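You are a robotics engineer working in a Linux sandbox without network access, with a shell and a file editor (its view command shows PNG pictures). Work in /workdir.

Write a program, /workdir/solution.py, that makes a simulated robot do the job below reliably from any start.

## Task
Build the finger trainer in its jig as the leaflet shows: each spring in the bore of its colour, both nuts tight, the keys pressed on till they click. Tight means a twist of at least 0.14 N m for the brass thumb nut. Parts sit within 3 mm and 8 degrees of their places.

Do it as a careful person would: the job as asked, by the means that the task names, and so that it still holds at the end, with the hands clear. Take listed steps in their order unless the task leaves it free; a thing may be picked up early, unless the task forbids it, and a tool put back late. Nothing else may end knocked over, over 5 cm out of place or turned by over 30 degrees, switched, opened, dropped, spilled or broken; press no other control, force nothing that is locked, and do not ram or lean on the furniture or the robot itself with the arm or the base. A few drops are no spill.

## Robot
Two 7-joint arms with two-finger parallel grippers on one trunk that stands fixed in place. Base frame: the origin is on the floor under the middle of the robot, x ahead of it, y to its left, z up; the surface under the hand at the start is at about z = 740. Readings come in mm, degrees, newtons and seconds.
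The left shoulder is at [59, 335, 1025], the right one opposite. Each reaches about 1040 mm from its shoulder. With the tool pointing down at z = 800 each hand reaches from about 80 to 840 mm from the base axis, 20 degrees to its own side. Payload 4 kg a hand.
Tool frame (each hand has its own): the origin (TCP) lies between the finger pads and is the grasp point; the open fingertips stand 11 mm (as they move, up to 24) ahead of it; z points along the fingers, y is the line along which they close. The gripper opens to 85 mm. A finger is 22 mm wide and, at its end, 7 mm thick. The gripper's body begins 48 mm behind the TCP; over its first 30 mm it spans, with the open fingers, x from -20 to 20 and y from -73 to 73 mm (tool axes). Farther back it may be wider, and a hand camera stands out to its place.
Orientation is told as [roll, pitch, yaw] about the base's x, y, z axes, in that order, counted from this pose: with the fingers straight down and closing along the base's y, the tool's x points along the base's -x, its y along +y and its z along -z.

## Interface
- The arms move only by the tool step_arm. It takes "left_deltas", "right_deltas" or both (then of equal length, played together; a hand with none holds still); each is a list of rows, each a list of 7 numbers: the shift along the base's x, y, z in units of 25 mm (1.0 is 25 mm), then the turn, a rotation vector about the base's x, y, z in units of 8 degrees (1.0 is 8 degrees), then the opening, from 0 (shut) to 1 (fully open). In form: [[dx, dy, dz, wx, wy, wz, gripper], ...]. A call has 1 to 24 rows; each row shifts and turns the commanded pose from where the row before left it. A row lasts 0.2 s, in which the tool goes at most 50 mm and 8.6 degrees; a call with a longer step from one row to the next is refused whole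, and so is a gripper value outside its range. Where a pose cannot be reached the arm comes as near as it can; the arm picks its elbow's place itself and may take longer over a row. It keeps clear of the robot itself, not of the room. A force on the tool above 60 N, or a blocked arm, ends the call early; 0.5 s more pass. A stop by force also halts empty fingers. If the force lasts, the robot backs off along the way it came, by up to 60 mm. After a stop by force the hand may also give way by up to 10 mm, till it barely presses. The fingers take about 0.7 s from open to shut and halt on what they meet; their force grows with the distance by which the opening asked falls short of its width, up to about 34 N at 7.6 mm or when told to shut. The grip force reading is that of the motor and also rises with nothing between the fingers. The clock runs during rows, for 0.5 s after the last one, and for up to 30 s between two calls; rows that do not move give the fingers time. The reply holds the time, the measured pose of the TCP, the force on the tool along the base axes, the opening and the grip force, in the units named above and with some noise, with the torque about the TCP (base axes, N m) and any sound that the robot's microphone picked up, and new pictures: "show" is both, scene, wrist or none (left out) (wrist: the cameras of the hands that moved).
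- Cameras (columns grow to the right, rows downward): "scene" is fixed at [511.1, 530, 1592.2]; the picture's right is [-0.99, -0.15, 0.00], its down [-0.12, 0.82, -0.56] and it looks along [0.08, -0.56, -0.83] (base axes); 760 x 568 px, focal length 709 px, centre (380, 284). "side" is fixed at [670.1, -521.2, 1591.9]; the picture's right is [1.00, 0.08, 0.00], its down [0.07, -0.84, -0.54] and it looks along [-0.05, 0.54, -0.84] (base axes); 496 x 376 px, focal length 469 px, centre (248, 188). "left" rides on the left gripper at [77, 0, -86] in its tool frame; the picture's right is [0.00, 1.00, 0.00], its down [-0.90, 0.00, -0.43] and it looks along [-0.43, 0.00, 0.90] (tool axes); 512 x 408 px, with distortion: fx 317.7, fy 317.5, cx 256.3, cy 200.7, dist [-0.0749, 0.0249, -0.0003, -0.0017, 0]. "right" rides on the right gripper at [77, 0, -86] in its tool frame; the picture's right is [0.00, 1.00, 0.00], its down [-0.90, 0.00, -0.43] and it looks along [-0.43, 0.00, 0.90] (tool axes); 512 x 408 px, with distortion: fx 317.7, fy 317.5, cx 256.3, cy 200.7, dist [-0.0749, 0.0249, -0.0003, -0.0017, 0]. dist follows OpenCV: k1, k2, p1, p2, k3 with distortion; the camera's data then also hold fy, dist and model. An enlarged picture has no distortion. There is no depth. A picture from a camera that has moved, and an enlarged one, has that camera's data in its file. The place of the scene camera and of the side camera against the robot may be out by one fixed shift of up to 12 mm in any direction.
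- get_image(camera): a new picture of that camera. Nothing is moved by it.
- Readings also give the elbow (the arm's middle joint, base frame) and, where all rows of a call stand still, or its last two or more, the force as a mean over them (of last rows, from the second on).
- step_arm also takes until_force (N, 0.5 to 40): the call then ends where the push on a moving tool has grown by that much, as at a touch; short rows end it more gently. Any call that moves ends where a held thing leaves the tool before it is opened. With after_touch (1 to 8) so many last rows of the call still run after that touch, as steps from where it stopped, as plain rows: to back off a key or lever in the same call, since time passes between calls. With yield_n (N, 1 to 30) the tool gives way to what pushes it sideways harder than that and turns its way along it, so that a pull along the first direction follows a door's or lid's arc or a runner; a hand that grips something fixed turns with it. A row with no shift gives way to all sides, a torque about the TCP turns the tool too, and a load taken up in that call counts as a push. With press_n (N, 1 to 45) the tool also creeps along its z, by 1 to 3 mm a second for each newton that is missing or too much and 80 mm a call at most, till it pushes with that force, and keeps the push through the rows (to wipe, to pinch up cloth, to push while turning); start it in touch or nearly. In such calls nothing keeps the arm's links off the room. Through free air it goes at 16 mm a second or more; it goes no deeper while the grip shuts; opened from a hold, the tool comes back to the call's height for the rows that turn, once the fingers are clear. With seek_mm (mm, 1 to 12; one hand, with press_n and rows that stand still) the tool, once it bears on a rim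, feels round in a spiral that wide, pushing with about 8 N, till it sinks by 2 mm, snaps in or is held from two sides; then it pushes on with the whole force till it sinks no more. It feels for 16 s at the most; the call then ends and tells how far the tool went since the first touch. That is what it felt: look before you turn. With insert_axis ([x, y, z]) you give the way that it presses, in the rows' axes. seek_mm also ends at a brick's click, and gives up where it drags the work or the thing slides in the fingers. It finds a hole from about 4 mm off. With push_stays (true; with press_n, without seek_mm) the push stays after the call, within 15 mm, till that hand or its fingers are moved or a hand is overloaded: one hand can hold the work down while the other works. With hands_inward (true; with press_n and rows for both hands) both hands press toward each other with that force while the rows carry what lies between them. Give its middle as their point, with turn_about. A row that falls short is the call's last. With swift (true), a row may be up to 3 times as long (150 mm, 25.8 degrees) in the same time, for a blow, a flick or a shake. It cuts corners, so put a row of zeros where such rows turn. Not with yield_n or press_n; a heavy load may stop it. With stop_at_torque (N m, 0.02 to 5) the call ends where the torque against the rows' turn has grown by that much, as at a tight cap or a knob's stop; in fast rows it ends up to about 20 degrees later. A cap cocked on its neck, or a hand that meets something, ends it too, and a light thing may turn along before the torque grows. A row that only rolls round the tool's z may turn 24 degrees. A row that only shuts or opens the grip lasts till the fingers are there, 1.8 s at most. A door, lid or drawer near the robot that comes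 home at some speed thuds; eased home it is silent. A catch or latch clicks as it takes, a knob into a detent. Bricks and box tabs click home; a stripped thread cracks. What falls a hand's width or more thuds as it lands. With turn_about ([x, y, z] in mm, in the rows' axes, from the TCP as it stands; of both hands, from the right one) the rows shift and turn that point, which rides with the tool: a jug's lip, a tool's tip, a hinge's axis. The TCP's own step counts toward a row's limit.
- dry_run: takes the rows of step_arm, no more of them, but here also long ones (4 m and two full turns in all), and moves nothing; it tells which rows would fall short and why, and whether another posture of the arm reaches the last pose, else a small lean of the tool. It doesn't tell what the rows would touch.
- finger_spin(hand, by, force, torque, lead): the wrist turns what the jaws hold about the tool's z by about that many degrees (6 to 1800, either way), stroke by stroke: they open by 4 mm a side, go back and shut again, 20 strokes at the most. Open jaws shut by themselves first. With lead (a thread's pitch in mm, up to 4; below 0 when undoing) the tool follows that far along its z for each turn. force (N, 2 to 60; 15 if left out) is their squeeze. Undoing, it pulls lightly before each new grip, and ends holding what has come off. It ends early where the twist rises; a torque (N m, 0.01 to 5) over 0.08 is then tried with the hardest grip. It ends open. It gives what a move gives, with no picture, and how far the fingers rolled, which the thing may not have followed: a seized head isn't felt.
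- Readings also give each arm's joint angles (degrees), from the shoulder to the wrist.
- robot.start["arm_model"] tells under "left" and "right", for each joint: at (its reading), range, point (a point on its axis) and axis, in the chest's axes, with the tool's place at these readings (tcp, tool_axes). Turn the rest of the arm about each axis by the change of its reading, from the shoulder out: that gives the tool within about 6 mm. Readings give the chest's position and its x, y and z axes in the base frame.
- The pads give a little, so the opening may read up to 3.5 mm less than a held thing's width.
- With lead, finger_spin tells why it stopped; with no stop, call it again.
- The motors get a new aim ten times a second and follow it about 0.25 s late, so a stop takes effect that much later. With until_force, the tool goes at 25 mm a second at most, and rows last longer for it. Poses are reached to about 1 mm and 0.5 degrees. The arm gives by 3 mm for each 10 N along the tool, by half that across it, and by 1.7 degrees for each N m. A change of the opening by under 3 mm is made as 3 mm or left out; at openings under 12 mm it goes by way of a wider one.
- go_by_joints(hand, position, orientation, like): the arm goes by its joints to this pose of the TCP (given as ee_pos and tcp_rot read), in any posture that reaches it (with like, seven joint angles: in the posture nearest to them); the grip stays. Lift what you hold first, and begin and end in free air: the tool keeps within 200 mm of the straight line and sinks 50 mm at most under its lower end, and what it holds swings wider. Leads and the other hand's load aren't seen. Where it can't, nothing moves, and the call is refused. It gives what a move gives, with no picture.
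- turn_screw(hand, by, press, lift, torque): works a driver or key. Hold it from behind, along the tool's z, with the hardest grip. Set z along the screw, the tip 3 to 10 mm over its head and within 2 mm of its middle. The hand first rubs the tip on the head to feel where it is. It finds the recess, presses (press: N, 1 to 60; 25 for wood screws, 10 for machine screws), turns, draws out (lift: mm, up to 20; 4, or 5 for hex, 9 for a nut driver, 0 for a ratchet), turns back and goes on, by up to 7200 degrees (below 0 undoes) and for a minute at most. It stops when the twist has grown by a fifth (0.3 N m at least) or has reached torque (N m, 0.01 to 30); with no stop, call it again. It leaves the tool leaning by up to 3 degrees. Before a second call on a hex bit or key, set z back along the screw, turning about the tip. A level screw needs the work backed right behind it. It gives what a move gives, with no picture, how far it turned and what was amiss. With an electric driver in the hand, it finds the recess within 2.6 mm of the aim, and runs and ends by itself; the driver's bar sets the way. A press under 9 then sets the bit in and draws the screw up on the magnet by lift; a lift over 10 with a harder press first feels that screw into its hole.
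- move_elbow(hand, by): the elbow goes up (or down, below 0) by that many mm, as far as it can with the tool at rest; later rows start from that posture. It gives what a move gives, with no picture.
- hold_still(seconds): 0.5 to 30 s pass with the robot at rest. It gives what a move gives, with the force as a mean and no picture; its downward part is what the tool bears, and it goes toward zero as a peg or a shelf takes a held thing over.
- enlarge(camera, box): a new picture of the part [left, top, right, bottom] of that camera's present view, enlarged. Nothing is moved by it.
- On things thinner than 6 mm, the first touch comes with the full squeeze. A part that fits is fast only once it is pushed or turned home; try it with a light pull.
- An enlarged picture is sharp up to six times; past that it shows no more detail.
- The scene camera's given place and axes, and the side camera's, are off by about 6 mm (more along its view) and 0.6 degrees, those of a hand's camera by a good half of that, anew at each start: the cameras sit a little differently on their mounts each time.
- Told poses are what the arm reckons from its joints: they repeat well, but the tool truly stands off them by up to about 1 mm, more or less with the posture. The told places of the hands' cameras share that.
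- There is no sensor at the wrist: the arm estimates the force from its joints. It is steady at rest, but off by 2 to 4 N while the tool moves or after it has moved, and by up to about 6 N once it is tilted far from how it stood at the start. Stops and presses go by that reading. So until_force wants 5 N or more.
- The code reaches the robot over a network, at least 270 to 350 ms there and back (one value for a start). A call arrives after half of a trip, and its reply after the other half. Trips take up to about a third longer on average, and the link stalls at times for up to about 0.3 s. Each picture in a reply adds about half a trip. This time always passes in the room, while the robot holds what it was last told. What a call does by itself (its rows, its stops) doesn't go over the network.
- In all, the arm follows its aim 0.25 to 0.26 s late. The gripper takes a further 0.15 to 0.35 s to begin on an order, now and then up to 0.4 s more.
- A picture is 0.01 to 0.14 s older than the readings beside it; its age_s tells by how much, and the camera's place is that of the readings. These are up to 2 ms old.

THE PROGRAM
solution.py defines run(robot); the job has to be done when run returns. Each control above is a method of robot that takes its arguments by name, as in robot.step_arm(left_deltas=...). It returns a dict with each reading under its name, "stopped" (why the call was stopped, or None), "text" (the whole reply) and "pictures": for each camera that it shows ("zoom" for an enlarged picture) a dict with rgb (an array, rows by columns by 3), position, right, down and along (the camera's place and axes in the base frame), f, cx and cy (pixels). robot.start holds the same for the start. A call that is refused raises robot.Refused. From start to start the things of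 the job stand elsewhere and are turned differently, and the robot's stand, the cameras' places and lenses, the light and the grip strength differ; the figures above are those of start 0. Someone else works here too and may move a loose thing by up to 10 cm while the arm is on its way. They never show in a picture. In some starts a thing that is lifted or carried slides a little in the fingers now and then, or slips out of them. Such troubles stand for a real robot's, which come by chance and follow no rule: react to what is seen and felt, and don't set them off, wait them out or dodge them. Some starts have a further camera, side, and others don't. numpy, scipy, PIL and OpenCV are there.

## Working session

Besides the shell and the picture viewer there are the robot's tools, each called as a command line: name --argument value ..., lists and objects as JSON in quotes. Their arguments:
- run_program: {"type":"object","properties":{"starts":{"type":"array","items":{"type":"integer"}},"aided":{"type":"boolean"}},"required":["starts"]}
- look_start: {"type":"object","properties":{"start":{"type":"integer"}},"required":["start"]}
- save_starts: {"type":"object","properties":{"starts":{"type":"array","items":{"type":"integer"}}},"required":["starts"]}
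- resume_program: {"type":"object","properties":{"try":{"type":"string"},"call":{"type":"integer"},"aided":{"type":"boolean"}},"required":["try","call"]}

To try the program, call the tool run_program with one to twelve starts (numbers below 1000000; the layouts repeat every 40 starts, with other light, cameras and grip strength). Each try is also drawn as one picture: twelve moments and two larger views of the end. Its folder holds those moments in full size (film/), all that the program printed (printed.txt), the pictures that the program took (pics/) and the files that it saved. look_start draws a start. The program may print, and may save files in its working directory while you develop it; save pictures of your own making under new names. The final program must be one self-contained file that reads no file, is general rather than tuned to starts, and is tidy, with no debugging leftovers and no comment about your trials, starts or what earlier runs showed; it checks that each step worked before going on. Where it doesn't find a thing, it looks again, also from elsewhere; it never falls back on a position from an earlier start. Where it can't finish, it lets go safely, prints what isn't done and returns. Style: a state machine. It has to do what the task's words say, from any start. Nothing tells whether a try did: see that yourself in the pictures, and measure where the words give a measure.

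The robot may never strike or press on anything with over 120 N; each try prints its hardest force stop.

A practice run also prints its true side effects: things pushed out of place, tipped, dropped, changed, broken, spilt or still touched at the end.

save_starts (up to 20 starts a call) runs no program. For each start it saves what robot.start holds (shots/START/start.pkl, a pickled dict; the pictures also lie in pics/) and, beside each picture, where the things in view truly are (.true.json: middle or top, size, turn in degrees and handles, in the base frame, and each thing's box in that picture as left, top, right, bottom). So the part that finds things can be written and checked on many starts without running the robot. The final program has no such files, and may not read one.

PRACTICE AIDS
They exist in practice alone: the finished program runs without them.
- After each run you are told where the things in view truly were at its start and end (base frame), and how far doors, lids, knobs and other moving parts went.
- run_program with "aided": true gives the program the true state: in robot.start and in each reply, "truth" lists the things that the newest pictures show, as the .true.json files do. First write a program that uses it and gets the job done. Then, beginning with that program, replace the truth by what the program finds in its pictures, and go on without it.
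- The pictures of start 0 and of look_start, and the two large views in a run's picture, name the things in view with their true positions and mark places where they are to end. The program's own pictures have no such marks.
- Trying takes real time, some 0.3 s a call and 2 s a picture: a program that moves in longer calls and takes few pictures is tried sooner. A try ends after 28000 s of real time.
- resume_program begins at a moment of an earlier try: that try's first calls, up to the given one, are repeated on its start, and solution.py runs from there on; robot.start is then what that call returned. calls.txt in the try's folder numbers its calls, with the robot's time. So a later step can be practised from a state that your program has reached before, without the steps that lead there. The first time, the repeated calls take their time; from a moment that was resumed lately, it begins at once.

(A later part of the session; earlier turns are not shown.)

```bash
cd /workdir; cat src/e_parts.py
```

```text
# ----------------------------------------------------------------------------
# The kinds of part, and the leaflet's steps
# ----------------------------------------------------------------------------

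@dataclass(frozen=True, eq=False)
class Kind:
    """How a thing is known in a picture."""
    name: str
    colour: str
    size: tuple                 # half length, half width, height
    areas: tuple                # least and most mm² of its colour
    outline: Callable
    marks: dict                 # points on it that show a colour
    raised: float = 0.0         # how far its tray or its rest holds it over the table
    body: Body | None = None

    @property
    def long(self):
        return self.size[0] > self.size[1]

    @property
    def middle(self):
        return Z * self.size[2] / 2

    def box(self, where):
        return corners(where, *self.size)

    def resting(self, place, yaw, tilt):
        """The pose in which it rests at that tilt, with its middle over a place on the table."""
        axes = turn(Z, yaw) @ turn(self.body.hinge, tilt)
        return pose(place + Z * self.body.rests[tilt], axes) @ pose(-self.middle)

    def screen(self, where):
        """The box that the part fills, with a little margin, as it hides things from a camera."""
        far = np.add(self.size, 1.0)
        return where, (-far[0], -far[1], -1.0), far


@dataclass(frozen=True, eq=False)
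class Pinch:
    """One way of setting the fingers on a part."""
    angles: tuple       # the tool's attitude against the part
    x: float            # where along the part
    cost: float


@dataclass(frozen=True, eq=False)
class Clasp:
    """One way of setting the fingers on a part that has fallen."""
    across: np.ndarray      # the part's axis along which they close
    width: float            # as the jaws read it
    bearing: np.ndarray     # twelve points midway between where the pads may bear
    cost: float = 0.0
    floor: float = -np.inf  # under this height the part is wider, so the pads stay over it


@dataclass(frozen=True, eq=False)
class Grip:
    """How a part is held."""
    waist: float        # the height that comes between the pads
    lowest: float       # the height of the pads' lowest corner
    width: float        # as the jaws read it
    squeeze: float      # the opening asked for
    opening: float      # on the way to it
    alike: tuple        # turns about its upright that leave it the same
    pinches: tuple
    clasps: tuple
    play: tuple = (1, 0.5, 1, 0.5, 3, 0)    # how far it may shift and turn in the fingers, in its own axes


@dataclass(frozen=True, eq=False)
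class Seat:
    """Where a part goes; heights are those of its foot over the frame's foot."""
    entry: float            # where it first meets what it goes on
    height: float           # where it comes to rest when it is put on
    base: Callable          # the outline of what it goes on
    base_height: float      # of that outline's origin
    base_size: tuple
    standoffs: tuple        # from where both may show: away from the camera, toward the robot
    fitted: Callable        # its own outline once it is on


@dataclass(frozen=True, eq=False)
class Step:
    text: str
    kind: Kind
    grip: Grip
    seat: Seat
    x: float = 0.0
    tighten: bool = False


JIG = Kind("jig", "orange", JIG_BLOCK, (2000, 8000), jig_outline,
           {"orange": np.r_[spots((-84, 84), (0,), JIG_DEPTH), spots((75.5, 77), (-11, 11), JIG_DEPTH)]}, JIG_FLOOR)
FRAME = Kind("frame", "red", (78, 12, STUD_TOP), (15, 800), frame_outline,
             {colour: spots((x - 4, x, x + 4), (-10.3, 10.3), FRAME_HEIGHT) for colour, x in BORES.items()},
             0.0, FRAME_BODY)
SPRINGS = {colour: Kind(f"{colour} spring", colour, (6.5, 6.5, 40), (25, 800), spring_outline,
                        {colour: ring(5.6, 39.5)}, TRAY_HEIGHT, SPRING_BODIES[colour])
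           for colour in BORES}
PLUNGER = Kind("plunger", "white", (7.5, 7.5, 42), (25, 600), plunger_outline,
               {"white": np.r_[ring(1.5, 42), ring(6, 16)]}, TRAY_HEIGHT - 12, PLUNGER_BODY)
PLATE = Kind("plate", "white", (78, 12, PLATE_THICKNESS), (1200, 5000), plate_outline,
             {"white": spots((-48, -22, 0, 22, 48), (-8, 8), PLATE_THICKNESS)}, 12.0, PLATE_BODY)
NUT = Kind("nut", "brass", (9, 9, 24), (100, 750), nut_outline, {"brass": ring(6, 24)}, 0.0, NUT_BODY)
KEY = Kind("key", "teal", (9.5, 9.5, 14), (150, 700), key_outline, {"teal": ring(5, 14)}, 0.0, KEY_BODY)

ROUND = tuple(range(0, 360, 15))
LEANING = tuple(Pinch((0, pitch, 0), 0, abs(pitch - WORK_PITCH) / 4) for pitch in (-18, -24, -12, -30, -6, 0, -38))
BY_POST = tuple(Pinch((side + yaw, pitch, 0), -STUD_X, abs(yaw) / 5 - pitch / 4)
                for yaw, pitch, side in product((0, 15, -15), (-22, -30, -38), (90, -90)))
BY_EDGES = tuple(Pinch((0, pitch, side * roll), x, roll / 2 - pitch / 5 + abs(x) / 6) for roll, pitch, side, x
                 in product((0, 5, 9, 12, 15, 18, 21), (-18, -28), (1, -1), (0, 25, -25)))
STRETCH = np.linspace(-5.5, 5.5, 12)
FRAME_CLASPS = (*(Clasp(X, 16.0, spots((x,), (0,), 46 + STRETCH), 0, 36.5) for x in (STUD_X, -STUD_X)),
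                Clasp(Z, FRAME_HEIGHT, ring(7, FRAME_HEIGHT / 2)))
SPRING_CLASPS = (*(Clasp(Y, 12.7, spots((0,), (0,), z + STRETCH)) for z in (28, 12)), Clasp(Z, 39.7, ring(5.5, 20), 6))
PLUNGER_CLASPS = (Clasp(Y, 7.6, spots((0,), (0,), 32 + STRETCH), 0, 18.5),
                  Clasp(Y, 14.7, ring(2.5, 0) @ turn(X, 90) + 14 * Z, 5), Clasp(Z, 41.7, ring(2.5, 21), 6))
PLATE_CLASPS = tuple(Clasp(Y, 24.5, spots(x + STRETCH, (0,), 4), abs(x) / 8) for x in (0, 25, -25, 50, -50))
NUT_CLASPS = (Clasp(Y, 18.2, spots((0,), (0,), 18 + STRETCH)), Clasp(Z, 24.2, ring(5, 12), 3))
KEY_CLASPS = (Clasp(Y, 18.8, spots((0,), (0,), 7 + STRETCH)), Clasp(Z, 14.0, ring(6, 7), 3))
FRAME_GRIP = Grip(46, 35.6, 16.0, 0, 30, (0,), BY_POST, FRAME_CLASPS, (0.5, 1, 1, 3, 3, 3))
SPRING_GRIP = Grip(33, 26.8, 12.7, 9, 28, ROUND, LEANING, SPRING_CLASPS)
PLUNGER_GRIP = Grip(34, 25.5, 7.6, 0, 24, ROUND, LEANING, PLUNGER_CLASPS)
PLATE_GRIP = Grip(3, -4.0, 24.5, 0, 37, (0, 180), BY_EDGES, PLATE_CLASPS, (1, 0.5, 1, 0, 3, 1.5))
NUT_GRIP = Grip(17, 8.5, 18.2, 0, 32, ROUND, LEANING, NUT_CLASPS)
KEY_GRIP = Grip(7, 1.6, 18.8, 0, 32, ROUND, LEANING, KEY_CLASPS)

SPRING_HEIGHT, PLUNGER_HEIGHT, NUT_HEIGHT, KEY_HEIGHT = 8.0, 36.0, POST_TOP + PLATE_THICKNESS, 70.5
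CLOSE_BY = ((8, 0), (18, 0), (12, 12), (12, -12))
FRAME_SEAT = Seat(JIG_DEPTH, 0, jig_outline, 0, JIG_BLOCK, ((40, 0), (60, 0), (50, 15)), frame_top_outline)
SPRING_SEAT = Seat(FRAME_HEIGHT, SPRING_HEIGHT, bore_outline, 0, (9, 12, FRAME_HEIGHT), CLOSE_BY, spring_top_outline)
PLUNGER_SEAT = Seat(48, PLUNGER_HEIGHT, spring_top_outline, SPRING_HEIGHT, (7, 7, 40), CLOSE_BY, plunger_outline)
PLATE_SEAT = Seat(78, POST_TOP, filled_frame_outline, 0, (78, 12, STUD_TOP),
                  ((50, 50), (50, -25), (50, -40), (50, 75), (50, -60)), plate_edge_outline)
NUT_SEAT = Seat(STUD_TOP, 64.3, stud_outline, 0, (6, 6, STUD_TOP), CLOSE_BY, nut_top_outline)
KEY_SEAT = Seat(78, 75.5, plunger_top_outline, PLUNGER_HEIGHT, (6, 6, 42), CLOSE_BY, key_outline)

STEPS = (
    Step("put the frame in the jig", FRAME, FRAME_GRIP, FRAME_SEAT),
    *(Step(f"put in the {colour} spring", SPRINGS[colour], SPRING_GRIP, SPRING_SEAT, BORES[colour])
      for colour in reversed(BORES)),
    *(Step(f"put a plunger on the {colour} spring", PLUNGER, PLUNGER_GRIP, PLUNGER_SEAT, BORES[colour])
      for colour in reversed(BORES)),
    Step("put on the guide plate", PLATE, PLATE_GRIP, PLATE_SEAT),
    Step("put on the nut at the square end", NUT, NUT_GRIP, NUT_SEAT, -STUD_X),
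    Step("put on the nut at the round end", NUT, NUT_GRIP, NUT_SEAT, STUD_X),
    Step("tighten the nut at the square end", NUT, NUT_GRIP, NUT_SEAT, -STUD_X, tighten=True),
    Step("tighten the nut at the round end", NUT, NUT_GRIP, NUT_SEAT, STUD_X, tighten=True),
    *(Step(f"press on the key over the {colour} spring", KEY, KEY_GRIP, KEY_SEAT, x) for colour, x in BORES.items()),
)


# ----------------------------------------------------------------------------
# Finding things
# ----------------------------------------------------------------------------

TOLD_TABLE_HEIGHT = 740.0


@dataclass(eq=False)
class Lead:
    """A patch of colour that may be a part."""
    kind: Kind
    where: np.ndarray
    likely: bool


def grown(mask, pixels):
    kernel = cv2.getStructuringElement(cv2.MORPH_ELLIPSE, (2 * pixels + 1,) * 2)
    return cv2.dilate(mask.astype(np.uint8), kernel) > 0


def patches(mask, thinnest):
    """The mask's patches, with small gaps closed and thin lines left out."""
    solid = grown(~grown(~grown(mask, 2), 2 + thinnest), thinnest)
    count, labels, stats, _ = cv2.connectedComponentsWithStats(solid.astype(np.uint8))
    return [labels == label for label in range(1, count) if 15 < stats[label, cv2.CC_STAT_AREA] < 30000]


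def frame_by_labels(view, red_label):
    """The pose at which the frame's row of labels fits round a red patch, or None."""
    around = pose_grid(red_label @ pose(-BORES["red"] * X), red_label, (0, 14, 2), (1, 14, 2), (5, 180, 5))
    shown = []
    for colour, points in FRAME.marks.items():
        tint = cv2.GaussianBlur(grown(view.mask(colour), 1).astype(np.float32), (0, 0), 1.5, borderType=0)
        shown.append(view.sample(tint, view.project(apply_each(around, points))).mean(1))
    merit = np.sort(shown, 0)[:-1].mean(0)
    return around[merit.argmax()] if merit.max() > 0.2 else None


def marks_shown(view, kind, where):
    return float(np.mean([view.share(colour, apply(where, points)) for colour, points in kind.marks.items()]))


def locate(view, outline, guess, reach, turn_reach=0.0, rise=0.3):
    """Finds an upright thing within reach of a guess; gives its pose and how well it fits."""
    step = max(0.4, reach / 12)
    ranges = [(0, reach, step), (1, reach, step)] + [(5, turn_reach, 0.75 * step)] * (turn_reach > 0)
    found = best_match(view, outline, guess, pose_grid(guess, guess, *ranges), 0.85 * step)
    return fit_outline([(view, outline)], found, [2, 2, rise, 0, 0, min(turn_reach, 2)])


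def identify(view, kind, guesses, reach):
    """The pose of the part near one of the guesses; None if its shape or its colours aren't there."""
    best, best_merit = None, 0.0
    for guess in guesses:
        where, quality = locate(view, kind.outline, guess, reach, kind.long * reach / 2, 3.0 if kind is JIG else 0.3)
        if kind.long:
            slid = best_match(view, kind.outline, where, pose_grid(where, where, (0, 30, 0.5)), 0.5)
            where, quality = fit_outline([(view, kind.outline)], slid, [2, 2, 3.0 if kind is JIG else 0.3, 0, 0, 2])
        shown = marks_shown(view, kind, where)
        if quality > 0.6 and shown > 0.3 and quality + shown > best_merit:
            best, best_merit = where, quality + shown
    return best


def colour_miss(views, body):
    """A measure, for many poses at once, of about how many mm a body's skin lies off its colours."""
    distances = {}
    for view, colour in product(views, body.skin):
        gap = max(1, int(view.focal[0] / 300))
        distances[view, colour] = cv2.distanceTransform(
            grown(~grown(view.mask(colour), gap), gap).astype(np.uint8), cv2.DIST_L2, 3)

    def miss(poses, fill=0.2 * body.coiled):
        total, count, spread = 30.0, 1.0, 0.0
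        for (view, colour), distance in distances.items():
            points = apply_each(poses, body.skin[colour][:, 0])
            ways = np.einsum("cij,nj->cni", poses[:, :3, :3], body.skin[colour][:, 1])
            shown = (ways * unit(view.eye - points)).sum(-1) >= 0.2 * (ways * ways).sum(-1)
            pixels, scale = view.project(points), view.scale_at(points.mean((0, 1)))
            off = view.sample(distance, pixels) / scale
            total, count = total + (shown * 8 * np.log1p(off / 8)).sum(1), count + shown.sum(1)
            spread += np.sqrt(pixels.var(1).sum(1)) * np.linalg.norm(points.mean(1) - view.eye, axis=1) / view.focal[0]
        return total / count - fill * (spread / len(distances) - 15)

    return miss


def refit(views, kind, guess, spread):
    """Fits the outline of a part that may lie anyhow; the spread is in the base's axes."""
    reaches = (4.0, 3.0) * kind.long + (2.0, 1.5, 1.0, 0.7, 0.5, 0.4)
    return fit_outline([(view, kind.body.outline) for view in views], guess, spread,
                       pose(apply(guess, kind.middle)), reaches)


def other_end_up(kind, where):
    return where @ pose(Z * kind.size[2], turn(X, 180))


def spun_level(kind, where):
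    """The same pose, with a round part turned about its own axis till its y is level."""
    if kind.long:
        return where
    if kind.body.coiled and tilt_of(where) > 90:
        where = other_end_up(kind, where)
    return pose(place_of(where), turn(Z, heading(where[:3, 2])) @ turn(Y, tilt_of(where)))


def rough_poses(kind, lead, miss):
    """A few unlike poses near a lead at which the part's skin fills its colours."""
    middle = np.concatenate(list(kind.body.skin.values()))[:, 0].mean(0)
    if kind.long:
        turns = [lead[:3, :3] @ turn(X, roll) for roll in ((0, 60, -60, 100, -100) if kind is FRAME else (0, 30, -30))]
    else:
        turns = [np.eye(3), turn(X, 180)] + [turn(Z, yaw) @ turn(X, tilt) for yaw in range(0, 360, 30)
                                             for tilt in (50, 90, 130)]
    poses = np.array([pose(place_of(lead) + Z * height, axes) @ pose(-middle) for axes in turns for height in (5, 45)])
    sizes = np.r_[1, 1, 1, 3, [np.degrees(1 / max(kind.size))] * 2]
    for step in np.repeat([6, 4, 2.5, 1.5, 0.8], 5):
        moves = [pose(middle) @ small_pose(step * sizes * way) @ pose(-middle)
                 for way in np.r_[[STILL], np.eye(6), -np.eye(6)]]
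        tries = poses[:, None] @ np.array(moves)
        costs = miss(tries.reshape(-1, 4, 4)).reshape(len(poses), -1)
        poses = tries[np.arange(len(poses)), costs.argmin(1)]
    unlike = []
    for where in poses[np.argsort(costs.min(1))]:
        if all(angle_between(where[:3, 2], other[:3, 2]) > 20 or norm(apply(where, middle) - apply(other, middle)) > 5
               for other in unlike):
            unlike.append(where)
    return [spun_level(kind, where) for where in unlike[:8]]


def fits_near(views, kind, rough, table_height):
    """Two fits from a rough pose, with their qualities: a free one, and a likelier one that rests on the level."""
    where, quality = refit(views, kind, rough, [2, 2, 2, 6, 6, 6])
    where = spun_level(kind, where)
    yaw = heading(where[:3, :3] @ kind.body.hinge) - heading(kind.body.hinge)
    tilt = min(kind.body.rests,
               key=lambda tilt: angle_between(turn(Z, yaw) @ turn(kind.body.hinge, tilt) @ Z, where[:3, 2]))
    ground, rise = apply(where, kind.middle) - Z * kind.body.rests[tilt], 2.0
    if ground[2] < table_height + 3:
        ground[2], rise = table_height, 0.3
    at_rest, quality_at_rest = refit(views, kind, kind.resting(ground, yaw, tilt), [2, 2, rise, 0, 0, 6])
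    return [(where, quality), (at_rest, quality_at_rest + 0.08)]


def any_pose(views, kind, lead, table_height):
    """Poses near a lead that fit views of a part from several sides, the best first."""
    miss, fits = colour_miss(views, kind.body), []
    starts = rough_poses(kind, lead, miss)
    for _ in range(3):
        for start in starts:
            fits += [(quality - miss(where[None])[0] / 5, quality - miss(where[None], 0)[0] / 5, where)
                     for where, quality in fits_near(views, kind, start, table_height)]
        fits.sort(key=lambda fit: -fit[0])
        if fits[0][1] > 0.75:
            break
        starts = [fits[0][2] @ pose((X if kind.long else Z) * slide) for slide in (-2.5, 0, 2.5)]
    return [where for _, merit, where in fits if merit > (0.25 if kind.body.coiled else 0.5)]


def rise_seen(view, outline, guess):
    """How far over a pose a thing stands, by a view from the side; None if it doesn't show."""
    found = best_match(view, outline, guess, pose_grid(guess, guess, (0, 1.6, 0.4), (2, 8, 0.4)))
    where, quality = fit_outline([(view, outline)], found, [1, 0.1, 3, 0, 0, 0])
    return where[2, 3] - guess[2, 3] if quality > 0.5 else None


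def hold_seen(view, step, waist, hold):
    """How a part sits in the fingers, in which it may have slid; None if it doesn't show."""
    outline, guess = step.kind.outline, view.tool @ hold
    pivot = guess @ pose(waist)
    where, quality = fit_outline([(view, outline)], guess, step.grip.play, pivot, (2.5, 1.8, 1.2, 0.8, 0.5, 0.4))
    if quality < 0.7 or norm(apply(where, waist) - place_of(pivot)) > 1.2:
        slides = pose_grid(guess, pose(place_of(pivot), view.tool[:3, :3]), (0, 7, 0.7), (2, 9, 1.5), (4, 21, 1.5))
        slid, fit = fit_outline([(view, outline)], best_match(view, outline, guess, slides, 0.5),
                                np.multiply(step.grip.play, 2), pivot, (1.8, 1.2, 0.8, 0.5, 0.4))
        if fit > quality - 0.03:
            where, quality = slid, fit
    return inverse(view.tool) @ where if quality > 0.5 else None


class Table:
    """What has been seen on the table."""

    def __init__(self):
        self.height = TOLD_TABLE_HEIGHT
        self.jig = self.work = None
        self.leads, self.false_leads = [], []
        self.built = []         # the parts that are on, each as its kind and its pose
        self.upset = set()      # the kinds of which a part may have fallen

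    def set_jig(self, where):
        self.jig = self.work = where
        self.height = where[2, 3] - JIG_FLOOR
        self.leads = []

    def solids(self):
        """Boxes round the jig and what has been built in it."""
        boxes = [(self.jig, *JIG_BASE), (self.jig, *JIG_BLOCK)]
        for kind, where in self.built:
            if kind is FRAME:
                boxes += [(where, *kind.size[:2], FRAME_HEIGHT),
                          *((where @ pose(x * X), 8, 8, STUD_TOP) for x in (STUD_X, -STUD_X))]
            else:
                boxes.append((where, *kind.size))
        return boxes

    def is_built(self, kind, where):
        return any(part is kind and norm(apply(where, kind.middle) - apply(other, kind.middle)) < 8
                   for part, other in self.built)

    def ground(self, view, kind):
        """Two masks: where a loose part of this kind is not looked for, and on what it is likely to be."""
        ground = view.mask("wood") | view.mask("mat")
        if self.jig is None:
            return np.zeros_like(ground), ground
        trainer = view.covered_by(corners(self.jig, *TRAINER), 1.5)
        jig = view.covered_by(corners(self.jig, *JIG_BASE, -JIG_FLOOR), 3)
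        if kind not in self.upset:
            return trainer, ground & ~jig
        alike = np.zeros_like(ground)
        for part, where in self.built:
            if part is kind or (kind is NUT and part.colour == "white"):
                alike |= view.covered_by(part.box(where), 1.5)
        return alike, ground | jig | trainer

    def note(self, view, wanted):
        """Replaces the leads in a whole picture by those that it shows now."""
        clear = np.zeros(view.rgb.shape[:2], bool)
        clear[:view.free_rows] = True
        inner = (~grown(~np.pad(clear, 1), 12))[1:-1, 1:-1].astype(np.float32)
        self.leads = [lead for lead in self.leads
                      if view.sample(inner, view.project(place_of(lead.where)[None]))[0] < 0.5]
        wood = view.mask("wood")
        for kind in wanted:
            left_out, ground = self.ground(view, kind)
            for patch in patches(view.mask(kind.colour) & clear & ~left_out, 1 + (kind.colour == "white")):
                around = grown(patch, 9) & ~grown(patch, 4) & clear & ~left_out
                where = self.guess_pose(view, kind, patch, wood[around].sum() > 0.4 * around.sum())
                if where is not None and not any(near(lead, kind, where, 12) for lead in self.false_leads):
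                    likely = kind in (JIG, FRAME) or ground[around].sum() > 0.6 * around.sum()
                    self.leads = [lead for lead in self.leads if not near(lead, kind, where, 12 + kind.size[0] / 2)]
                    self.leads.append(Lead(kind, where, likely))

    def guess_pose(self, view, kind, patch, in_tray):
        """Where a part stands that shows as this patch; None if its size is not the part's."""
        foot = self.height + kind.raised * (kind.long or in_tray)
        points = view.point_at(np.argwhere(patch)[:, ::-1], foot + kind.size[2] / 2)
        area = len(points) / view.scale_at(points.mean(0)) ** 2
        spreads, directions = np.linalg.eigh(np.cov(points[:, :2].T))
        width, length = np.sqrt(12 * np.abs(spreads))
        where = pose([*points.mean(0)[:2], foot], turn(Z, heading(directions[:, 1]) * kind.long))
        most = 1.8 if kind in self.upset else 1.0       # a fallen part may touch one of its colour
        if not kind.areas[0] < area < most * kind.areas[1] or length > most * (2.6 * kind.size[0] + kind.size[2]):
            return None
        if kind is FRAME:
            return frame_by_labels(view, where)
        return None if kind.long and not 1.2 / most < width / kind.size[1] < 3.4 * most else where

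    def guesses(self, view, lead):
        """The poses that a lead leaves open."""
        if lead.kind is JIG:
            return [lead.where, lead.where @ pose(axes=turn(Z, 180))]
        if lead.kind is PLATE:
            off_its_rest = view.point_at(view.project(place_of(lead.where)), self.height)
            return [lead.where, pose(off_its_rest, lead.where[:3, :3])]
        return [lead.where]

    def nearest_lead(self, kind, place, unlikely_too):
        leads = [lead for lead in self.leads if lead.kind is kind and (lead.likely or unlikely_too)]
        return min(leads, key=lambda lead: norm(place_of(lead.where) - place), default=None)

    def doubt(self, kind):
        """From now on a part of this kind may lie anyhow, also where none was found before."""
        self.false_leads.clear()
        if kind is not JIG:
            self.upset.add(kind)

    def rule_out(self, lead):
        self.false_leads.append(lead)
        self.leads = [other for other in self.leads if not near(other, lead.kind, lead.where, 1)]

    def clear(self, kind, where):
        """Forgets the leads at the place from which a part has been taken."""
        self.leads = [lead for lead in self.leads if not near(lead, kind, where @ pose(kind.middle), 10 + kind.size[0])]


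def near(lead, kind, where, distance):
    return lead.kind is kind and norm((place_of(lead.where) - place_of(where))[:2]) < distance
```

```bash
cd /workdir; cat src/f_planning.py
```

```text
# ----------------------------------------------------------------------------
# Choosing a grip
# ----------------------------------------------------------------------------

HOVER, STANDOFF_HEIGHT = 32.0, 50.0
SET_DOWN_COST, ARM_CHANGE_COST, QUARTER_TURN_COST = 18.0, 6.0, 20.0
FAILED_GRIP_COSTS = (0.0, 25.0, np.inf)
RESCUE_PITCHES = (-60, -55, -48, -38, -28, -18, -8, 0, 8)
PAD_SHIFTS = np.array(list(product(np.arange(-10, 11, 2.5), (0,), np.arange(-3, 15, 1.0))))


@dataclass(eq=False)
class Plan:
    arm: Arm
    grip: Grip
    part: np.ndarray            # where the part is
    waist: np.ndarray           # its point between the pads
    hold: np.ndarray            # the part in the tool's axes
    flip: float | None = None   # its turn against the frame; None if it has to be set down and taken anew
    rest: float | None = None   # for a fallen part, the tilt at which it is to be set down

    @property
    def grasp(self):
        return self.part @ inverse(self.hold)


def pinching(point, axes, lowest, width):
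    """The tool's pose with a point between its pads, and their lowest corner at a height."""
    depth = (point[2] - lowest - PAD_HALF_WIDTH * abs(axes[2, 0])) / -axes[2, 2]
    return pose(point + axes[:, 2] * (depth - fingertip_reach(width)), axes)


def strain(arm, *tools):
    """A cost that grows as the arm nears the end of its reach."""
    if not all(arm.reaches(tool) for tool in tools):
        return np.inf
    return max(max(arm.stretch(tool) for tool in tools) - 710, 0) / 3


def lowest_with_shifts(tool, points):
    """The height of the lowest of the points on a tool, for each of the pads' shifts."""
    return apply(tool, points)[:, 2].min() + PAD_SHIFTS @ tool[2, :3]


class Planner:
    """Chooses grips and free places, from whole pictures of a part and what is round it."""

    def __init__(self, table, views, step, part):
        self.table, self.step, self.part = table, step, part
        self.solids = table.solids()
        self.maps = []
        for view in views:
            taken = ~view.mask("mat") & ~view.covered_by(step.kind.box(part), 2)
            for box in self.solids:
                taken &= ~view.covered_by(corners(*box, table.height - box[0][2, 3]), 1.5)
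            wood = view.mask("wood")
            self.maps.append((view, np.stack([self.gaps(view, taken | wood), self.gaps(view, taken & ~wood)], -1)))

    def gaps(self, view, taken):
        """For each pixel, how many mm it is from the nearest thing."""
        taken[view.free_rows:] = False
        free = ~grown(~grown(~taken, 2), 2)
        scale = view.scale_at(view.point_at(view.centre, self.table.height))
        return cv2.distanceTransform(free.astype(np.uint8), cv2.DIST_L2, 3) / scale

    def room(self, points, unseen):
        """How far points are from loose things; one picture that shows the table behind a point clears it."""
        room = np.full(len(points), -1.0)
        over_trays = points[:, 2] > self.table.height + TRAY_HEIGHT + 1.5
        for view, gaps in self.maps:
            pixels = view.project(points)
            shown = ((pixels > 0) & (pixels < (CAMERA_SIZE[0], view.free_rows))).all(1)
            low, high = view.sample(gaps, pixels).T
            room = np.maximum(room, np.where(shown, np.where(over_trays, high, low), -1))
        return np.where(room < 0, unseen, room)

    def clearance(self, points):
        return np.min([box_distance(points, *box) for box in self.solids], 0)

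    def crowding(self, tool, opening):
        """A cost for a hand that comes near other things; endless if it meets the table or the trainer."""
        points = apply(tool, hand_points(opening))
        heights, clearance = points[:, 2] - self.table.height, self.clearance(points)
        if heights.min() < 0.3 or clearance.min() < 1.5:
            return np.inf
        nearness = np.clip(1 - np.minimum(self.room(points, np.inf), clearance) / 4, 0, 1)
        return float((nearness * np.clip(1 - heights / 75, 0, 1) ** 2).sum())

    def cheapest(self, options, arm_at_work, failed, wariness):
        """Of plans with their first costs, the best one, or None; failed lists grasps that came to nothing."""
        best, least = None, np.inf
        for cost, plan in sorted(options, key=lambda option: option[0]):
            if cost >= least:
                break
            arm, grasp = plan.arm, plan.grasp
            cost += (ARM_CHANGE_COST * (arm is not arm_at_work) + strain(arm, grasp, shifted(grasp, Z * HOVER))
                     + abs(wrap(attitude_angles(grasp[:3, :3])[0] - 90 * arm.side)) / 60
                     + FAILED_GRIP_COSTS[min(sum(abs(step_between(grasp, other)).max() < 20 for other in failed), 2)])
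            if cost < least:
                cost += wariness * self.crowding(grasp, plan.grip.opening)
            if cost < least:
                best, least = plan, cost
        return best

    # A part that stands upright

    def way_in(self, arm, hold, angles):
        """The cost of putting the part on as it is held, and its turn against the frame."""
        step, options = self.step, [(SET_DOWN_COST, None)]
        for flip in (0, 180) if 180 in step.grip.alike else (0,):
            entry = self.table.work @ pose([step.x, 0, step.seat.entry], turn(Z, flip)) @ inverse(hold)
            if angles[1] > -35:
                options.append((strain(arm, shifted(entry, Z * 15)), flip))
        return min(options, key=lambda option: option[0])

    def best_grip(self, arms, arm_at_work, failed):
        """The best plan for taking an upright part, or None."""
        grip, options = self.step.grip, []
        for arm, pinch in product(arms, grip.pinches):
            angles, waist = pinch.angles, np.array([pinch.x, 0, grip.waist])
            table_needs = 1 + (grip.opening / 2 + PAD_THICKNESS) * abs(np.sin(np.radians(angles[2])))
            lowest = max(grip.lowest, self.table.height + table_needs - self.part[2, 3])
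            if lowest <= grip.lowest + 6:
                hold = inverse(pinching(waist, attitude(*angles), lowest, grip.width))
                way_cost, flip = self.way_in(arm, hold, angles)
                options += [(way_cost + pinch.cost, Plan(arm, grip, self.part @ pose(axes=turn(Z, spin)), waist, hold, flip))
                            for spin in grip.alike]
        return self.cheapest(options, arm_at_work, failed, 1)

    # A part that has fallen

    def yaws_at_rest(self, arm, tilt):
        """A part is laid down with its top to the arm's side: from there the arm can stand it up."""
        if tilt % 180 == 0:
            return heading(self.table.work[:3, 0]) + np.arange(0, 360, 90 if self.step.kind.long else 45)
        return [90 * arm.side - heading(turn(self.step.kind.body.hinge, tilt) @ Z)]

    def alike_poses(self):
        """The poses that a fallen part can be said to have; a spring's ends are alike."""
        kind, poses = self.step.kind, [self.part]
        if kind.body.coiled:
            poses.append(other_end_up(kind, self.part))
        spins = ROUND if not kind.long and abs(self.part[2, 2]) > 0.9 else (0,)
        return [where @ pose(axes=turn(Z, spin)) for where in poses for spin in spins]

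    def rescues(self, arm, part, clasp, axes):
        """Plans, with their costs, for taking a fallen part with the tool in these axes."""
        kind, tip = self.step.kind, Z * fingertip_reach(clasp.width)
        waist = clasp.bearing.mean(0)
        tool = pose(apply(part, waist), axes) @ pose(-tip)
        on_part, hand = inverse(part) @ tool, hand_points(clasp.width)
        on_pads = apply(inverse(on_part), clasp.bearing) - tip - PAD_SHIFTS[:, None]
        borne = ((abs(on_pads[..., 0]) < PAD_HALF_WIDTH - 1) & (on_pads[..., 2] < -1.5)).sum(1)
        pads = spots((-PAD_HALF_WIDTH, PAD_HALF_WIDTH), (0,), (0, -PAD_LENGTH)) + tip
        possible = ((borne >= 4) & (lowest_with_shifts(on_part, pads) > clasp.floor)
                    & (lowest_with_shifts(tool, hand) > self.table.height + 1))
        for tilt in kind.body.rests:
            downs = [kind.resting(np.zeros(3), yaw, tilt) @ on_part for yaw in self.yaws_at_rest(arm, tilt)]
            if not any(arm.can_lean(down) for down in downs):
                continue
            cost = (QUARTER_TURN_COST * abs(tilt) / 90 + clasp.cost
                    + sum(abs(attitude_angles(end[:3, :3])[1] + 10) for end in (tool, downs[0])) / 15)
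            for slack, slack_cost in ((14, 0), (5, 4)):
                grip = replace(self.step.grip, width=clasp.width, opening=clasp.width + slack,
                               squeeze=self.step.grip.squeeze and clasp.width - 3.7)
                for k in np.flatnonzero(possible & (lowest_with_shifts(downs[0], hand) > 1)):
                    yield (cost + slack_cost + 12 - borne[k] + norm(PAD_SHIFTS[k] - 8 * Z) / 8,
                           Plan(arm, grip, part, waist, inverse(on_part @ pose(PAD_SHIFTS[k])), rest=tilt))

    def best_rescue(self, arms, arm_at_work, failed):
        """The best plan for standing a fallen part up, or else for laying it where that can be done; or None."""
        options = []
        for arm, part, clasp, way, pitch in product(arms, self.alike_poses(), self.step.grip.clasps, (1, -1),
                                                    RESCUE_PITCHES):
            line = way * part[:3, :3] @ clasp.across
            tool = pose(apply(part, clasp.bearing.mean(0)),
                        attitude(heading(line) - 90, pitch, 90 - angle_between(line, Z)))
            if arm.reaches(tool @ pose(-Z * 25)):
                options += self.rescues(arm, part, clasp, tool[:3, :3])
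        return self.cheapest(options, arm_at_work, failed, 4)

    def free_place(self, plan):
        """Where the part can be set down as it is held, in easy reach; None if nowhere."""
        arm, kind, tilt = plan.arm, self.step.kind, plan.rest or 0
        axis = spots(np.linspace(-1, 1, 9) * kind.size[0], (0,), (0, kind.size[2] / 2, kind.size[2]))
        best, least = None, np.inf
        for x, y, yaw in product(range(460, 680, 30), range(-330, 331, 30), self.yaws_at_rest(arm, tilt)):
            where = kind.resting(np.array([x, y, self.table.height]), yaw, tilt)
            footprint = apply(where, axis) * [1, 1, 0] + Z * self.table.height
            room = np.minimum(self.room(footprint, 0), self.clearance(footprint)).min()
            if room < 20 or footprint[:, 0].min() < 400:
                continue
            tools = [where @ inverse(plan.hold)]
            if tilt != 0:
                tools += [pinching(apply(where, clasp.bearing.mean(0)), attitude(90 * arm.side, STEEP_PITCHES[0] + 1),
                                   self.table.height + 2, clasp.width) for clasp in self.step.grip.clasps[:1 + kind.long]]
            askew = kind.long and round(yaw - heading(self.table.work[:3, 0])) not in self.step.grip.alike
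            cost = max(50 - room, 0) + 10 * askew + strain(arm, *tools) + norm(step_between(arm.aim, tools[0])) / 40
            if cost < least:
                cost += 4 * sum(self.crowding(tool, plan.grip.opening) for tool in tools)
            if cost < least:
                best, least = where, cost
        return best
```

```bash
cd /workdir; cat src/g_job.py
```

```text
# ----------------------------------------------------------------------------
# The state machine
# ----------------------------------------------------------------------------

PARKING = (480.0, 340.0, 950.0)
LOOKOUTS_Y = (30, 200, 370, -30, -200, -370)
LOOKOUT_ROUNDS = ((690, 330), (610, 300), (740, 260))     # x of the camera, and its height over the table
OVERVIEW_HEIGHT, TRAVEL_HEIGHT = 290.0, 150.0
NEAR_SIDE = (520.0, 150.0)      # the middle of the stretch of table on which fallen parts are stood up
THREAD_PITCH, NUT_TORQUE, PROOF_TORQUE = 0.8, 0.19, 0.26
PINCHED_PRESS, HARDEST_PRESS = 20.0, 46.0


class State(Enum):
    PREPARE = "prepare"
    NEXT_STEP = "next_step"
    SEARCH = "search"
    FIND = "find"
    SURVEY = "survey"
    PICK = "pick"
    SET_DOWN = "set_down"
    AIM = "aim"
    INSERT = "insert"
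    PRESS = "press"
    RELEASE = "release"
    CHECK = "check"
    LOST = "lost"
    TIGHTEN = "tighten"
    PUSH = "push"
    MEASURE = "measure"
    GIVE_UP = "give_up"
    FINISH = "finish"
    DONE = "done"


MOST_VISITS = {State.FIND: 70, State.PICK: 16, State.AIM: 12, State.CHECK: 12, State.TIGHTEN: 4, State.PUSH: 3,
               State.MEASURE: 5}


class Job:
    """Each state is a method that does its share of the work and names the next state."""

    def __init__(self, robot):
        self.rig, self.table = Rig(robot), Table()
        self.arm = self.rig.left
        self.to_do = list(STEPS)
        self.trouble = ""
        self.lookout_visits = Counter()
        self.lead = self.overview = self.planner = self.plan = self.target = None
        self.begin_step()

    def run(self, state=State.PREPARE):
        while state is not State.DONE:
            self.visits[state] += 1
            if self.visits[state] > MOST_VISITS.get(state, np.inf):
                state = self.fail(f"too many tries to {state.value}")
            try:
                state = getattr(self, state.value)()
            except self.rig.robot.Refused as refusal:
                state = State.DONE if state is State.FINISH else (
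                    State.FINISH if state is State.GIVE_UP else self.fail(f"a move was refused: {refusal}"))

    # What the states share

    @property
    def step(self):
        return self.to_do[0]

    @property
    def wanted(self):
        return JIG if self.table.jig is None else self.step.kind

    @property
    def holding(self):
        width = self.plan.grip.width
        return self.arm.asked_opening < width - 2 < self.arm.opening < width + 3

    def begin_step(self):
        self.visits, self.failed_grasps, self.plan = Counter(), [], None
        self.hunch = place_of(self.arm.tool if self.table.jig is None else self.table.jig)
        self.begin_search(0)

    def begin_search(self, round_number):
        self.search_round, self.lookouts = round_number, list(LOOKOUTS_Y)

    def fail(self, trouble):
        self.trouble = trouble
        return State.GIVE_UP

    def travel(self, goal, **options):
        return self.arm.travel(goal, self.table.height + TRAVEL_HEIGHT, **options)

    def hover(self, goal):
        """Travels to a pose from which something is to be measured finely."""
        return self.travel(goal, show="wrist")

    def park(self):
        arm = self.arm
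        aside = pose(np.multiply(PARKING, [1, arm.side, 1]), attitude(90 * arm.side, WORK_PITCH))
        self.travel(aside)
        if arm.wrist_flipped:
            arm.unflip(aside)

    def use(self, arm):
        if arm is not self.arm:
            self.park()
            self.arm = arm

    def use_arm_for(self, y, leeway):
        if y * self.arm.side < -leeway:
            self.use(self.rig.left if y > 0 else self.rig.right)

    def look_over(self, place, height=OVERVIEW_HEIGHT):
        """Takes a whole picture from above a place, and notes what it shows."""
        if self.arm.wrist_flipped:
            self.park()
        self.travel(self.arm.over([place[0], place[1] + 0.12 * height * self.arm.side, self.table.height + height]))
        view = self.arm.look()
        self.table.note(view, [JIG] if self.wanted is JIG else {step.kind for step in self.to_do})
        return view

    def find_from_above(self, guess):
        """Where the step's part stands on the trainer; None if it doesn't show."""
        self.use_arm_for(guess[1, 3], 40)
        self.hover(self.arm.over(place_of(guess) + Z * 220))
        where, quality = locate(self.arm.look_at(self.step.kind.box(guess), 6), self.step.seat.fitted, guess, 3)
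        return where if quality > 0.5 else None

    def come_down_on(self, part, height, opening):
        """Brings the upright fingers down till their tips are at a height over a part's foot."""
        arm = self.arm
        goal = pose(place_of(part) + Z * (height + fingertip_reach(opening)), attitude(90 * arm.side))
        arm.asked_opening = opening
        self.travel(shifted(goal, Z * 25))
        arm.settle(shifted(goal, Z * 15))
        return arm.go(goal, speed=25, until_force=8) or arm.settle(goal)

    def press_home(self, hardest):
        """Pushes down, a little at a time and in line, till it clicks; then takes the load off."""
        arm, start = self.arm, self.arm.tool
        while not self.rig.clicked and arm.read("contact_force")[2] < hardest and arm.miss(start)[2] > -9:
            if arm.shift(-0.7 * arm.miss(start) * [1, 1, 0] - 4 * Z, speed=12, loaded=True):
                break
            if self.rig.clicked:
                arm.shift(-2 * Z, speed=12, loaded=True)
        arm.go(shifted(start, Z * arm.miss(start)[2]), speed=30)

    def on_frame(self, x, height):
        return self.table.work @ pose([x, 0, height])

    def tool_at(self, height):
        """The tool's pose that has the held part's foot at this height, in line with its seat."""
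        return self.target @ pose(Z * height, turn(Z, self.plan.flip)) @ inverse(self.plan.hold)

    def held_height(self):
        return (inverse(self.target) @ self.arm.tool @ self.plan.hold)[2, 3]

    def standoffs(self):
        """Poses over the seat from which it shows beside the held part, the best first."""
        arm, seat, entry = self.arm, self.step.seat, self.tool_at(self.step.seat.entry)
        base = self.on_frame(self.step.x, seat.base_height)
        tools = [arm.drawn_in(shifted(entry, Z * STANDOFF_HEIGHT - away * unit(entry[:3, 0] * [1, 1, 0]) - inward * X),
                              FULL_REACH - 4) for away, inward in seat.standoffs]

        def share_hidden(tool):
            eye = place_of(tool @ arm.mount)
            points = apply(base, np.concatenate(seat.base(apply(inverse(base), eye)))[:, 0])
            screens = [self.step.kind.screen(tool @ self.plan.hold), *finger_boxes(tool, self.plan.grip.width)]
            return np.any([hidden_by(eye, points, *box) for box in screens], 0).mean()

        shares = [share_hidden(tool) for tool in tools]
        return [tools[k] for k in np.argsort(np.maximum(shares, min(shares) + 0.12), kind="stable")]

    def standoff(self, state):
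        """A new one of the standoffs for each visit to a state."""
        standoffs = self.standoffs()
        return standoffs[max(self.visits[state] - 1, 0) % len(standoffs)]

    def measure_hold(self):
        """Looks at the part in the fingers; tells if it showed."""
        arm, plan = self.arm, self.plan
        hold = hold_seen(arm.look_at(self.step.kind.box(arm.tool @ plan.hold), 8), self.step, plan.waist, plan.hold)
        plan.hold = plan.hold if hold is None else hold
        return hold is not None

    def find_base(self, reach=3.0):
        """Looks for what the step's part goes on; gives the seat's pose, or None if it doesn't show."""
        seat = self.step.seat
        guess = self.on_frame(self.step.x, seat.base_height)
        view = self.arm.look_at(corners(guess, *seat.base_size, 0.7 * seat.base_size[2]), 5)
        if self.holding:
            view.screens.append(self.step.kind.screen(view.tool @ self.plan.hold))
        base, quality = locate(view, seat.base, guess, reach, 1.5 * self.step.kind.long)
        return base @ pose(-Z * seat.base_height) if quality > 0.5 else None

    def put_at(self, place):
        """Sets the held part down at a place and lets go; tells if it was still held there."""
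        arm, plan = self.arm, self.plan
        self.travel(shifted(place @ inverse(plan.hold), Z * HOVER))
        if self.holding:
            known = plan.rest is not None or self.measure_hold()
            down = place @ inverse(plan.hold)
            arm.go(shifted(down, Z * (6 if known else 20)))
            arm.go(shifted(down, -Z * (3 if known else 12)), speed=12, until_force=6)
        held = self.holding
        arm.grip(plan.grip.width + 14)
        arm.shift(Z * HOVER)
        return held

    def grasp_failed(self):
        """Notes the grasp, so that another is tried; after two, the part may not be standing as it should."""
        self.failed_grasps.append(self.plan.grasp)
        if len(self.failed_grasps) > 1:
            self.table.upset.add(self.step.kind)
        return State.FIND

    def try_anew(self):
        """Aims again; but every third time the part is set down, to be looked at and taken afresh."""
        if self.visits[State.AIM] % 3:
            return State.AIM
        self.table.upset.add(self.step.kind)
        return State.SET_DOWN

    # The states

    def prepare(self):
        """Brings both hands to their sides and finds how their cameras sit."""
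        for self.arm in (self.rig.right, self.rig.left):
            self.park()
            for _ in range(3):
                if self.arm.calibrate():
                    break
                self.arm.shift([50, 0, 0], rest=1)
            else:
                return self.fail(f"the {self.arm.name} camera doesn't show its fingers")
        self.begin_step()
        self.hunch[1] = 1.0
        return State.SEARCH

    def next_step(self):
        step = self.to_do.pop(0)
        if not step.tighten:
            self.table.built.append((step.kind, self.on_frame(step.x, step.seat.height)))
        self.begin_step()
        if not self.to_do:
            return State.FINISH
        return State.TIGHTEN if self.step.tighten else State.FIND

    def search(self):
        """Looks down from the next lookout; when all have been tried, begins anew from others."""
        if not self.lookouts:
            if self.search_round + 1 == len(LOOKOUT_ROUNDS):
                return self.fail(f"no {self.wanted.name} is to be seen that can be taken")
            if self.wanted is JIG or self.search_round == 0:
                self.table.doubt(self.wanted)
            self.begin_search(self.search_round + 1)
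        y = min(self.lookouts, key=lambda y: abs(y - self.hunch[1]) + 300 * self.lookout_visits[y]
                + 200 * (y * self.arm.side < 0))
        self.lookouts.remove(y)
        self.lookout_visits[y] += 1
        self.use_arm_for(y, 0)
        x, height = LOOKOUT_ROUNDS[self.search_round]
        self.look_over([x, y], height)
        return State.FIND

    def find(self):
        """Follows up the nearest lead, and chooses a grip if it is the part."""
        kind, table = self.wanted, self.table
        lead = table.nearest_lead(kind, self.hunch, unlikely_too=not self.lookouts)
        if lead is None:
            self.visits[State.FIND] -= 1
            return State.SEARCH
        self.hunch = place_of(lead.where)
        self.use_arm_for(self.hunch[1], 20)
        table.leads.remove(lead)
        view = self.look_over(self.hunch)
        seen = table.nearest_lead(kind, self.hunch, unlikely_too=True)
        if seen is None or not near(seen, kind, lead.where, 30):
            table.rule_out(lead)
            return State.FIND
        self.lead, self.overview = seen, view
        if kind in table.upset:
            return State.SURVEY
        where = identify(self.arm.look_at(kind.box(seen.where), 10), kind, table.guesses(view, seen), 7)
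        if where is None:
            table.rule_out(seen)
            return State.FIND
        if kind is JIG:
            table.set_jig(where)
            table.note(view, {step.kind for step in self.to_do})
            self.begin_step()
            return State.FIND
        self.planner = Planner(table, [view], self.step, where)
        self.plan = self.planner.best_grip(self.rig.arms, self.arm, self.failed_grasps)
        return State.SURVEY if self.plan is None else State.PICK

    def survey(self):
        """Looks at a lead from three sides, for a part that may lie anyhow, and chooses how to take it."""
        arm, kind, table, lead = self.arm, self.step.kind, self.table, self.lead
        ground = pose([*lead.where[:2, 3], table.height], lead.where[:3, :3])
        on_trainer = box_distance(place_of(ground), table.jig, *TRAINER) < 15
        space = corners(ground, kind.size[0] + 25, 30 + 30 * (kind is FRAME), 95 if on_trainer else 45)
        views, close_views = [self.overview], [arm.look_at(space)]
        for lean in (turn(X, 20), turn(X, -20)):
            self.travel(arm.over(place_of(ground) + lean @ Z * 270, lean @ attitude(90 * arm.side, WORK_PITCH)))
            views.append(arm.look())
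            close_views.append(arm.look_at(space))
        poses = [where for where in any_pose(close_views, kind, lead.where, table.height)
                 if not table.is_built(kind, where)]
        self.plan = None
        if poses and tilt_of(poses[0]) < 0.5:
            self.planner = Planner(table, views, self.step, poses[0])
            self.plan = self.planner.best_grip(self.rig.arms, arm, self.failed_grasps)
        if poses and self.plan is None:
            views.append(self.look_over(np.multiply(NEAR_SIDE, [1, arm.side]), 330))
            self.planner = Planner(table, views, self.step, poses[0])
            self.plan = self.planner.best_rescue(self.rig.arms, arm, self.failed_grasps)
        if self.plan is None:
            table.rule_out(lead)
            return State.FIND
        return State.PICK

    def pick(self):
        """Looks again from close by, grips the part and lifts it."""
        plan, kind, grip = self.plan, self.step.kind, self.plan.grip
        self.use(plan.arm)
        arm = self.arm
        arm.asked_opening = grip.opening
        self.hover(shifted(plan.grasp, Z * HOVER))
        view = arm.look_at(kind.box(plan.part), 7)
        if plan.rest is None:
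            part = identify(view, kind, [plan.part], 4)
        else:
            part, quality = refit([view], kind, plan.part, [1.5, 1.5, 0.3, 0, 0, 2])
            part = part if quality > 0.5 else plan.part
        if part is None:
            return self.grasp_failed()
        plan.part = part
        arm.go(shifted(plan.grasp, Z * (HOVER - 6)), plan.grasp, speed=25, until_force=8)
        if norm(arm.miss(plan.grasp)) < 2.5:
            arm.grip(grip.squeeze)
        if not self.holding:
            arm.grip(grip.opening)
            arm.shift(Z * HOVER)
            return self.grasp_failed()
        hold = inverse(arm.tool) @ part
        plan.hold = shifted(hold, -Y * apply(hold, plan.waist)[1])
        self.table.clear(kind, part)
        arm.shift(Z * HOVER)
        if not self.holding:
            return State.LOST
        self.target = self.on_frame(self.step.x, 0)
        return State.SET_DOWN if plan.flip is None else State.AIM

    def set_down(self):
        """Puts the part on a free place in easy reach, to take it anew."""
        place = self.planner.free_place(self.plan)
        if place is None:
            place = self.plan.part
            self.failed_grasps.append(self.plan.grasp)
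        if not self.put_at(place):
            return State.LOST
        self.hunch = apply(place, self.step.kind.middle) * [1, 1, 0] + Z * self.table.height
        self.table.false_leads.clear()
        self.table.leads.append(Lead(self.step.kind, pose(self.hunch), True))
        return State.FIND

    def aim(self):
        """Carries the part to beside its seat, and measures both from there."""
        standoff = self.standoff(State.AIM)
        self.arm.travel(standoff, standoff[2, 3], show="wrist")
        if not self.holding:
            return State.LOST
        target = self.find_base() if self.measure_hold() else None
        if target is None:
            return self.try_anew()
        self.target = target
        return State.INSERT

    def insert(self):
        """Lowers the part onto its seat, feeling for the way in if it catches."""
        arm, kind, seat = self.arm, self.step.kind, self.step.seat
        self.rig.clicked = False
        arm.go(self.tool_at(seat.entry + (25 if kind.long else 15)))
        if self.holding:
            arm.settle(self.tool_at(seat.entry + 3))
        if not self.holding:
            return State.LOST
        slack = min(2.5, 0.7 * (seat.entry - seat.height))
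        if kind is NUT:
            arm.shift(-Z * (self.held_height() - seat.height + 2), speed=12)
        else:
            arm.shift(-Z * (self.held_height() - seat.height + 2), speed=15, until_force=7)
        if self.holding and self.held_height() > seat.height + slack:
            if kind is PLATE or self.held_height() > seat.entry - 2.5:
                arm.play([STILL] * 2, press_n=6, seek_mm=3, insert_axis=[0, 0, -1])
            if self.holding and seat.height + slack < self.held_height() < seat.entry - 2.5:
                arm.shift(-Z * (self.held_height() - seat.height + 2), speed=15, until_force=10)
            if self.holding and norm(arm.miss(self.tool_at(0))[:2]) > 1.5:
                arm.go(self.tool_at(self.held_height()), speed=10)
        if not self.holding:
            return State.RELEASE
        if self.held_height() > max(seat.height + slack, (seat.entry + seat.height) / 2):
            arm.shift(Z * (seat.entry + 12 - self.held_height()), speed=30)
            return self.try_anew()
        return State.PRESS if kind is KEY else State.RELEASE

    def press(self):
        """Presses the key on while it is still in the fingers."""
        self.press_home(PINCHED_PRESS)
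        return State.RELEASE

    def release(self):
        """Opens the fingers and draws back to where the seat shows."""
        arm, standoff = self.arm, self.standoffs()[0]
        arm.grip(self.step.grip.width + 10)
        clear = arm.drawn_in(shifted(arm.aim, Z * min(standoff[2, 3] - arm.aim[2, 3], 45)), FULL_REACH)
        arm.go(clear, standoff, speed=90, rest=1)
        return State.CHECK

    def check(self):
        """Sees whether the part is on its seat."""
        step, seat = self.step, self.step.seat
        heights = (seat.height, KEY_HEIGHT) if step.kind is KEY else (seat.height,)
        view = self.arm.look_at(step.kind.box(self.target @ pose(Z * seat.height)), 7)
        for height in heights[::-1]:
            guess = self.target @ pose(Z * height)
            where, quality = locate(view, seat.fitted, guess, 2, 1.0 * step.kind.long)
            if quality > 0.68 and marks_shown(view, step.kind, where) > 0.3:
                if step.kind is FRAME:
                    self.table.work = where
                return State.MEASURE if step.kind is KEY else State.NEXT_STEP
        if self.visits[State.CHECK] % 3 == 0 or (step.kind is not PLATE and self.find_base() is not None):
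            return State.LOST
        self.arm.go(shifted(self.standoff(State.CHECK), Z * 20), rest=1)
        return State.CHECK

    def lost(self):
        """The part has left the fingers: looks first at the place under the hand."""
        self.hunch = apply(self.arm.tool, Z * fingertip_reach(0)) * [1, 1, 0] + Z * self.table.height
        self.arm.grip(self.plan.grip.width + 10)
        self.table.doubt(self.step.kind)
        self.begin_search(0)
        self.look_over(self.hunch)
        return State.FIND

    def tighten(self):
        """Spins the nut down with the wrist till the twist is reached."""
        self.use_arm_for(self.on_frame(self.step.x, 0)[1, 3], 0)
        nut = self.find_from_above(self.on_frame(self.step.x, (NUT_HEIGHT + NUT_SEAT.height) / 2))
        if nut is None:
            return State.TIGHTEN
        arm = self.arm
        stopped = self.come_down_on(nut, 14, NUT_GRIP.width + 10)
        for _ in range(5):
            stopped = stopped or arm.spin(1440, THREAD_PITCH, 15, NUT_TORQUE)
        tight = "rose to the torque" in (stopped or "")
        if tight:
            arm.spin(30, THREAD_PITCH, 30, PROOF_TORQUE)
        arm.shift(Z * 30)
        return State.MEASURE if tight else State.TIGHTEN

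    def push(self):
        """Presses a key that isn't home from above, with the shut fingers."""
        key = self.find_from_above(self.on_frame(self.step.x, KEY_SEAT.height))
        if key is not None:
            self.rig.clicked = False
            self.come_down_on(key, KEY.size[2] + 1, 0)
            self.press_home(HARDEST_PRESS)
            self.arm.shift(Z * 30)
        return State.MEASURE

    def measure(self):
        """Sees from the side whether the nut or the key is right down, against the plate."""
        arm, step = self.arm, self.step
        height, slack = (KEY_HEIGHT, 2.5) if step.kind is KEY else (NUT_HEIGHT, 2.2)
        lean = 40 - 5 * self.visits[State.MEASURE]
        eye = place_of(self.on_frame(0, POST_TOP)) + turn(Y, -lean) @ Z * 260 + Y * 15 * arm.side
        self.travel(arm.over(eye, turn(Y, 15 - lean) @ attitude(90 * arm.side, WORK_PITCH)))
        frame, quality = locate(arm.look_at(corners(self.table.work, *TRAINER, 20), 2), built_outline,
                                self.table.work, 3, 1.5)
        guess = frame @ pose([step.x, 0, height])
        rise = rise_seen(arm.look_at(step.kind.box(guess), 12), step.seat.fitted, guess)
        if quality < 0.5 or rise is None or rise < -4:
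            return State.MEASURE
        if rise < slack:
            return State.NEXT_STEP
        return State.PUSH if step.kind is KEY else State.TIGHTEN

    def give_up(self):
        """Sets down what is held, and tells what is left."""
        print(f"Stopped: {self.trouble}. Not done:", "; ".join(step.text for step in self.to_do))
        if self.plan is not None and self.holding:
            self.put_at(self.plan.part)
        return State.FINISH

    def finish(self):
        self.park()
        if not self.to_do:
            print("The finger trainer is built.")
        return State.DONE


def run(robot):
    Job(robot).run()
```

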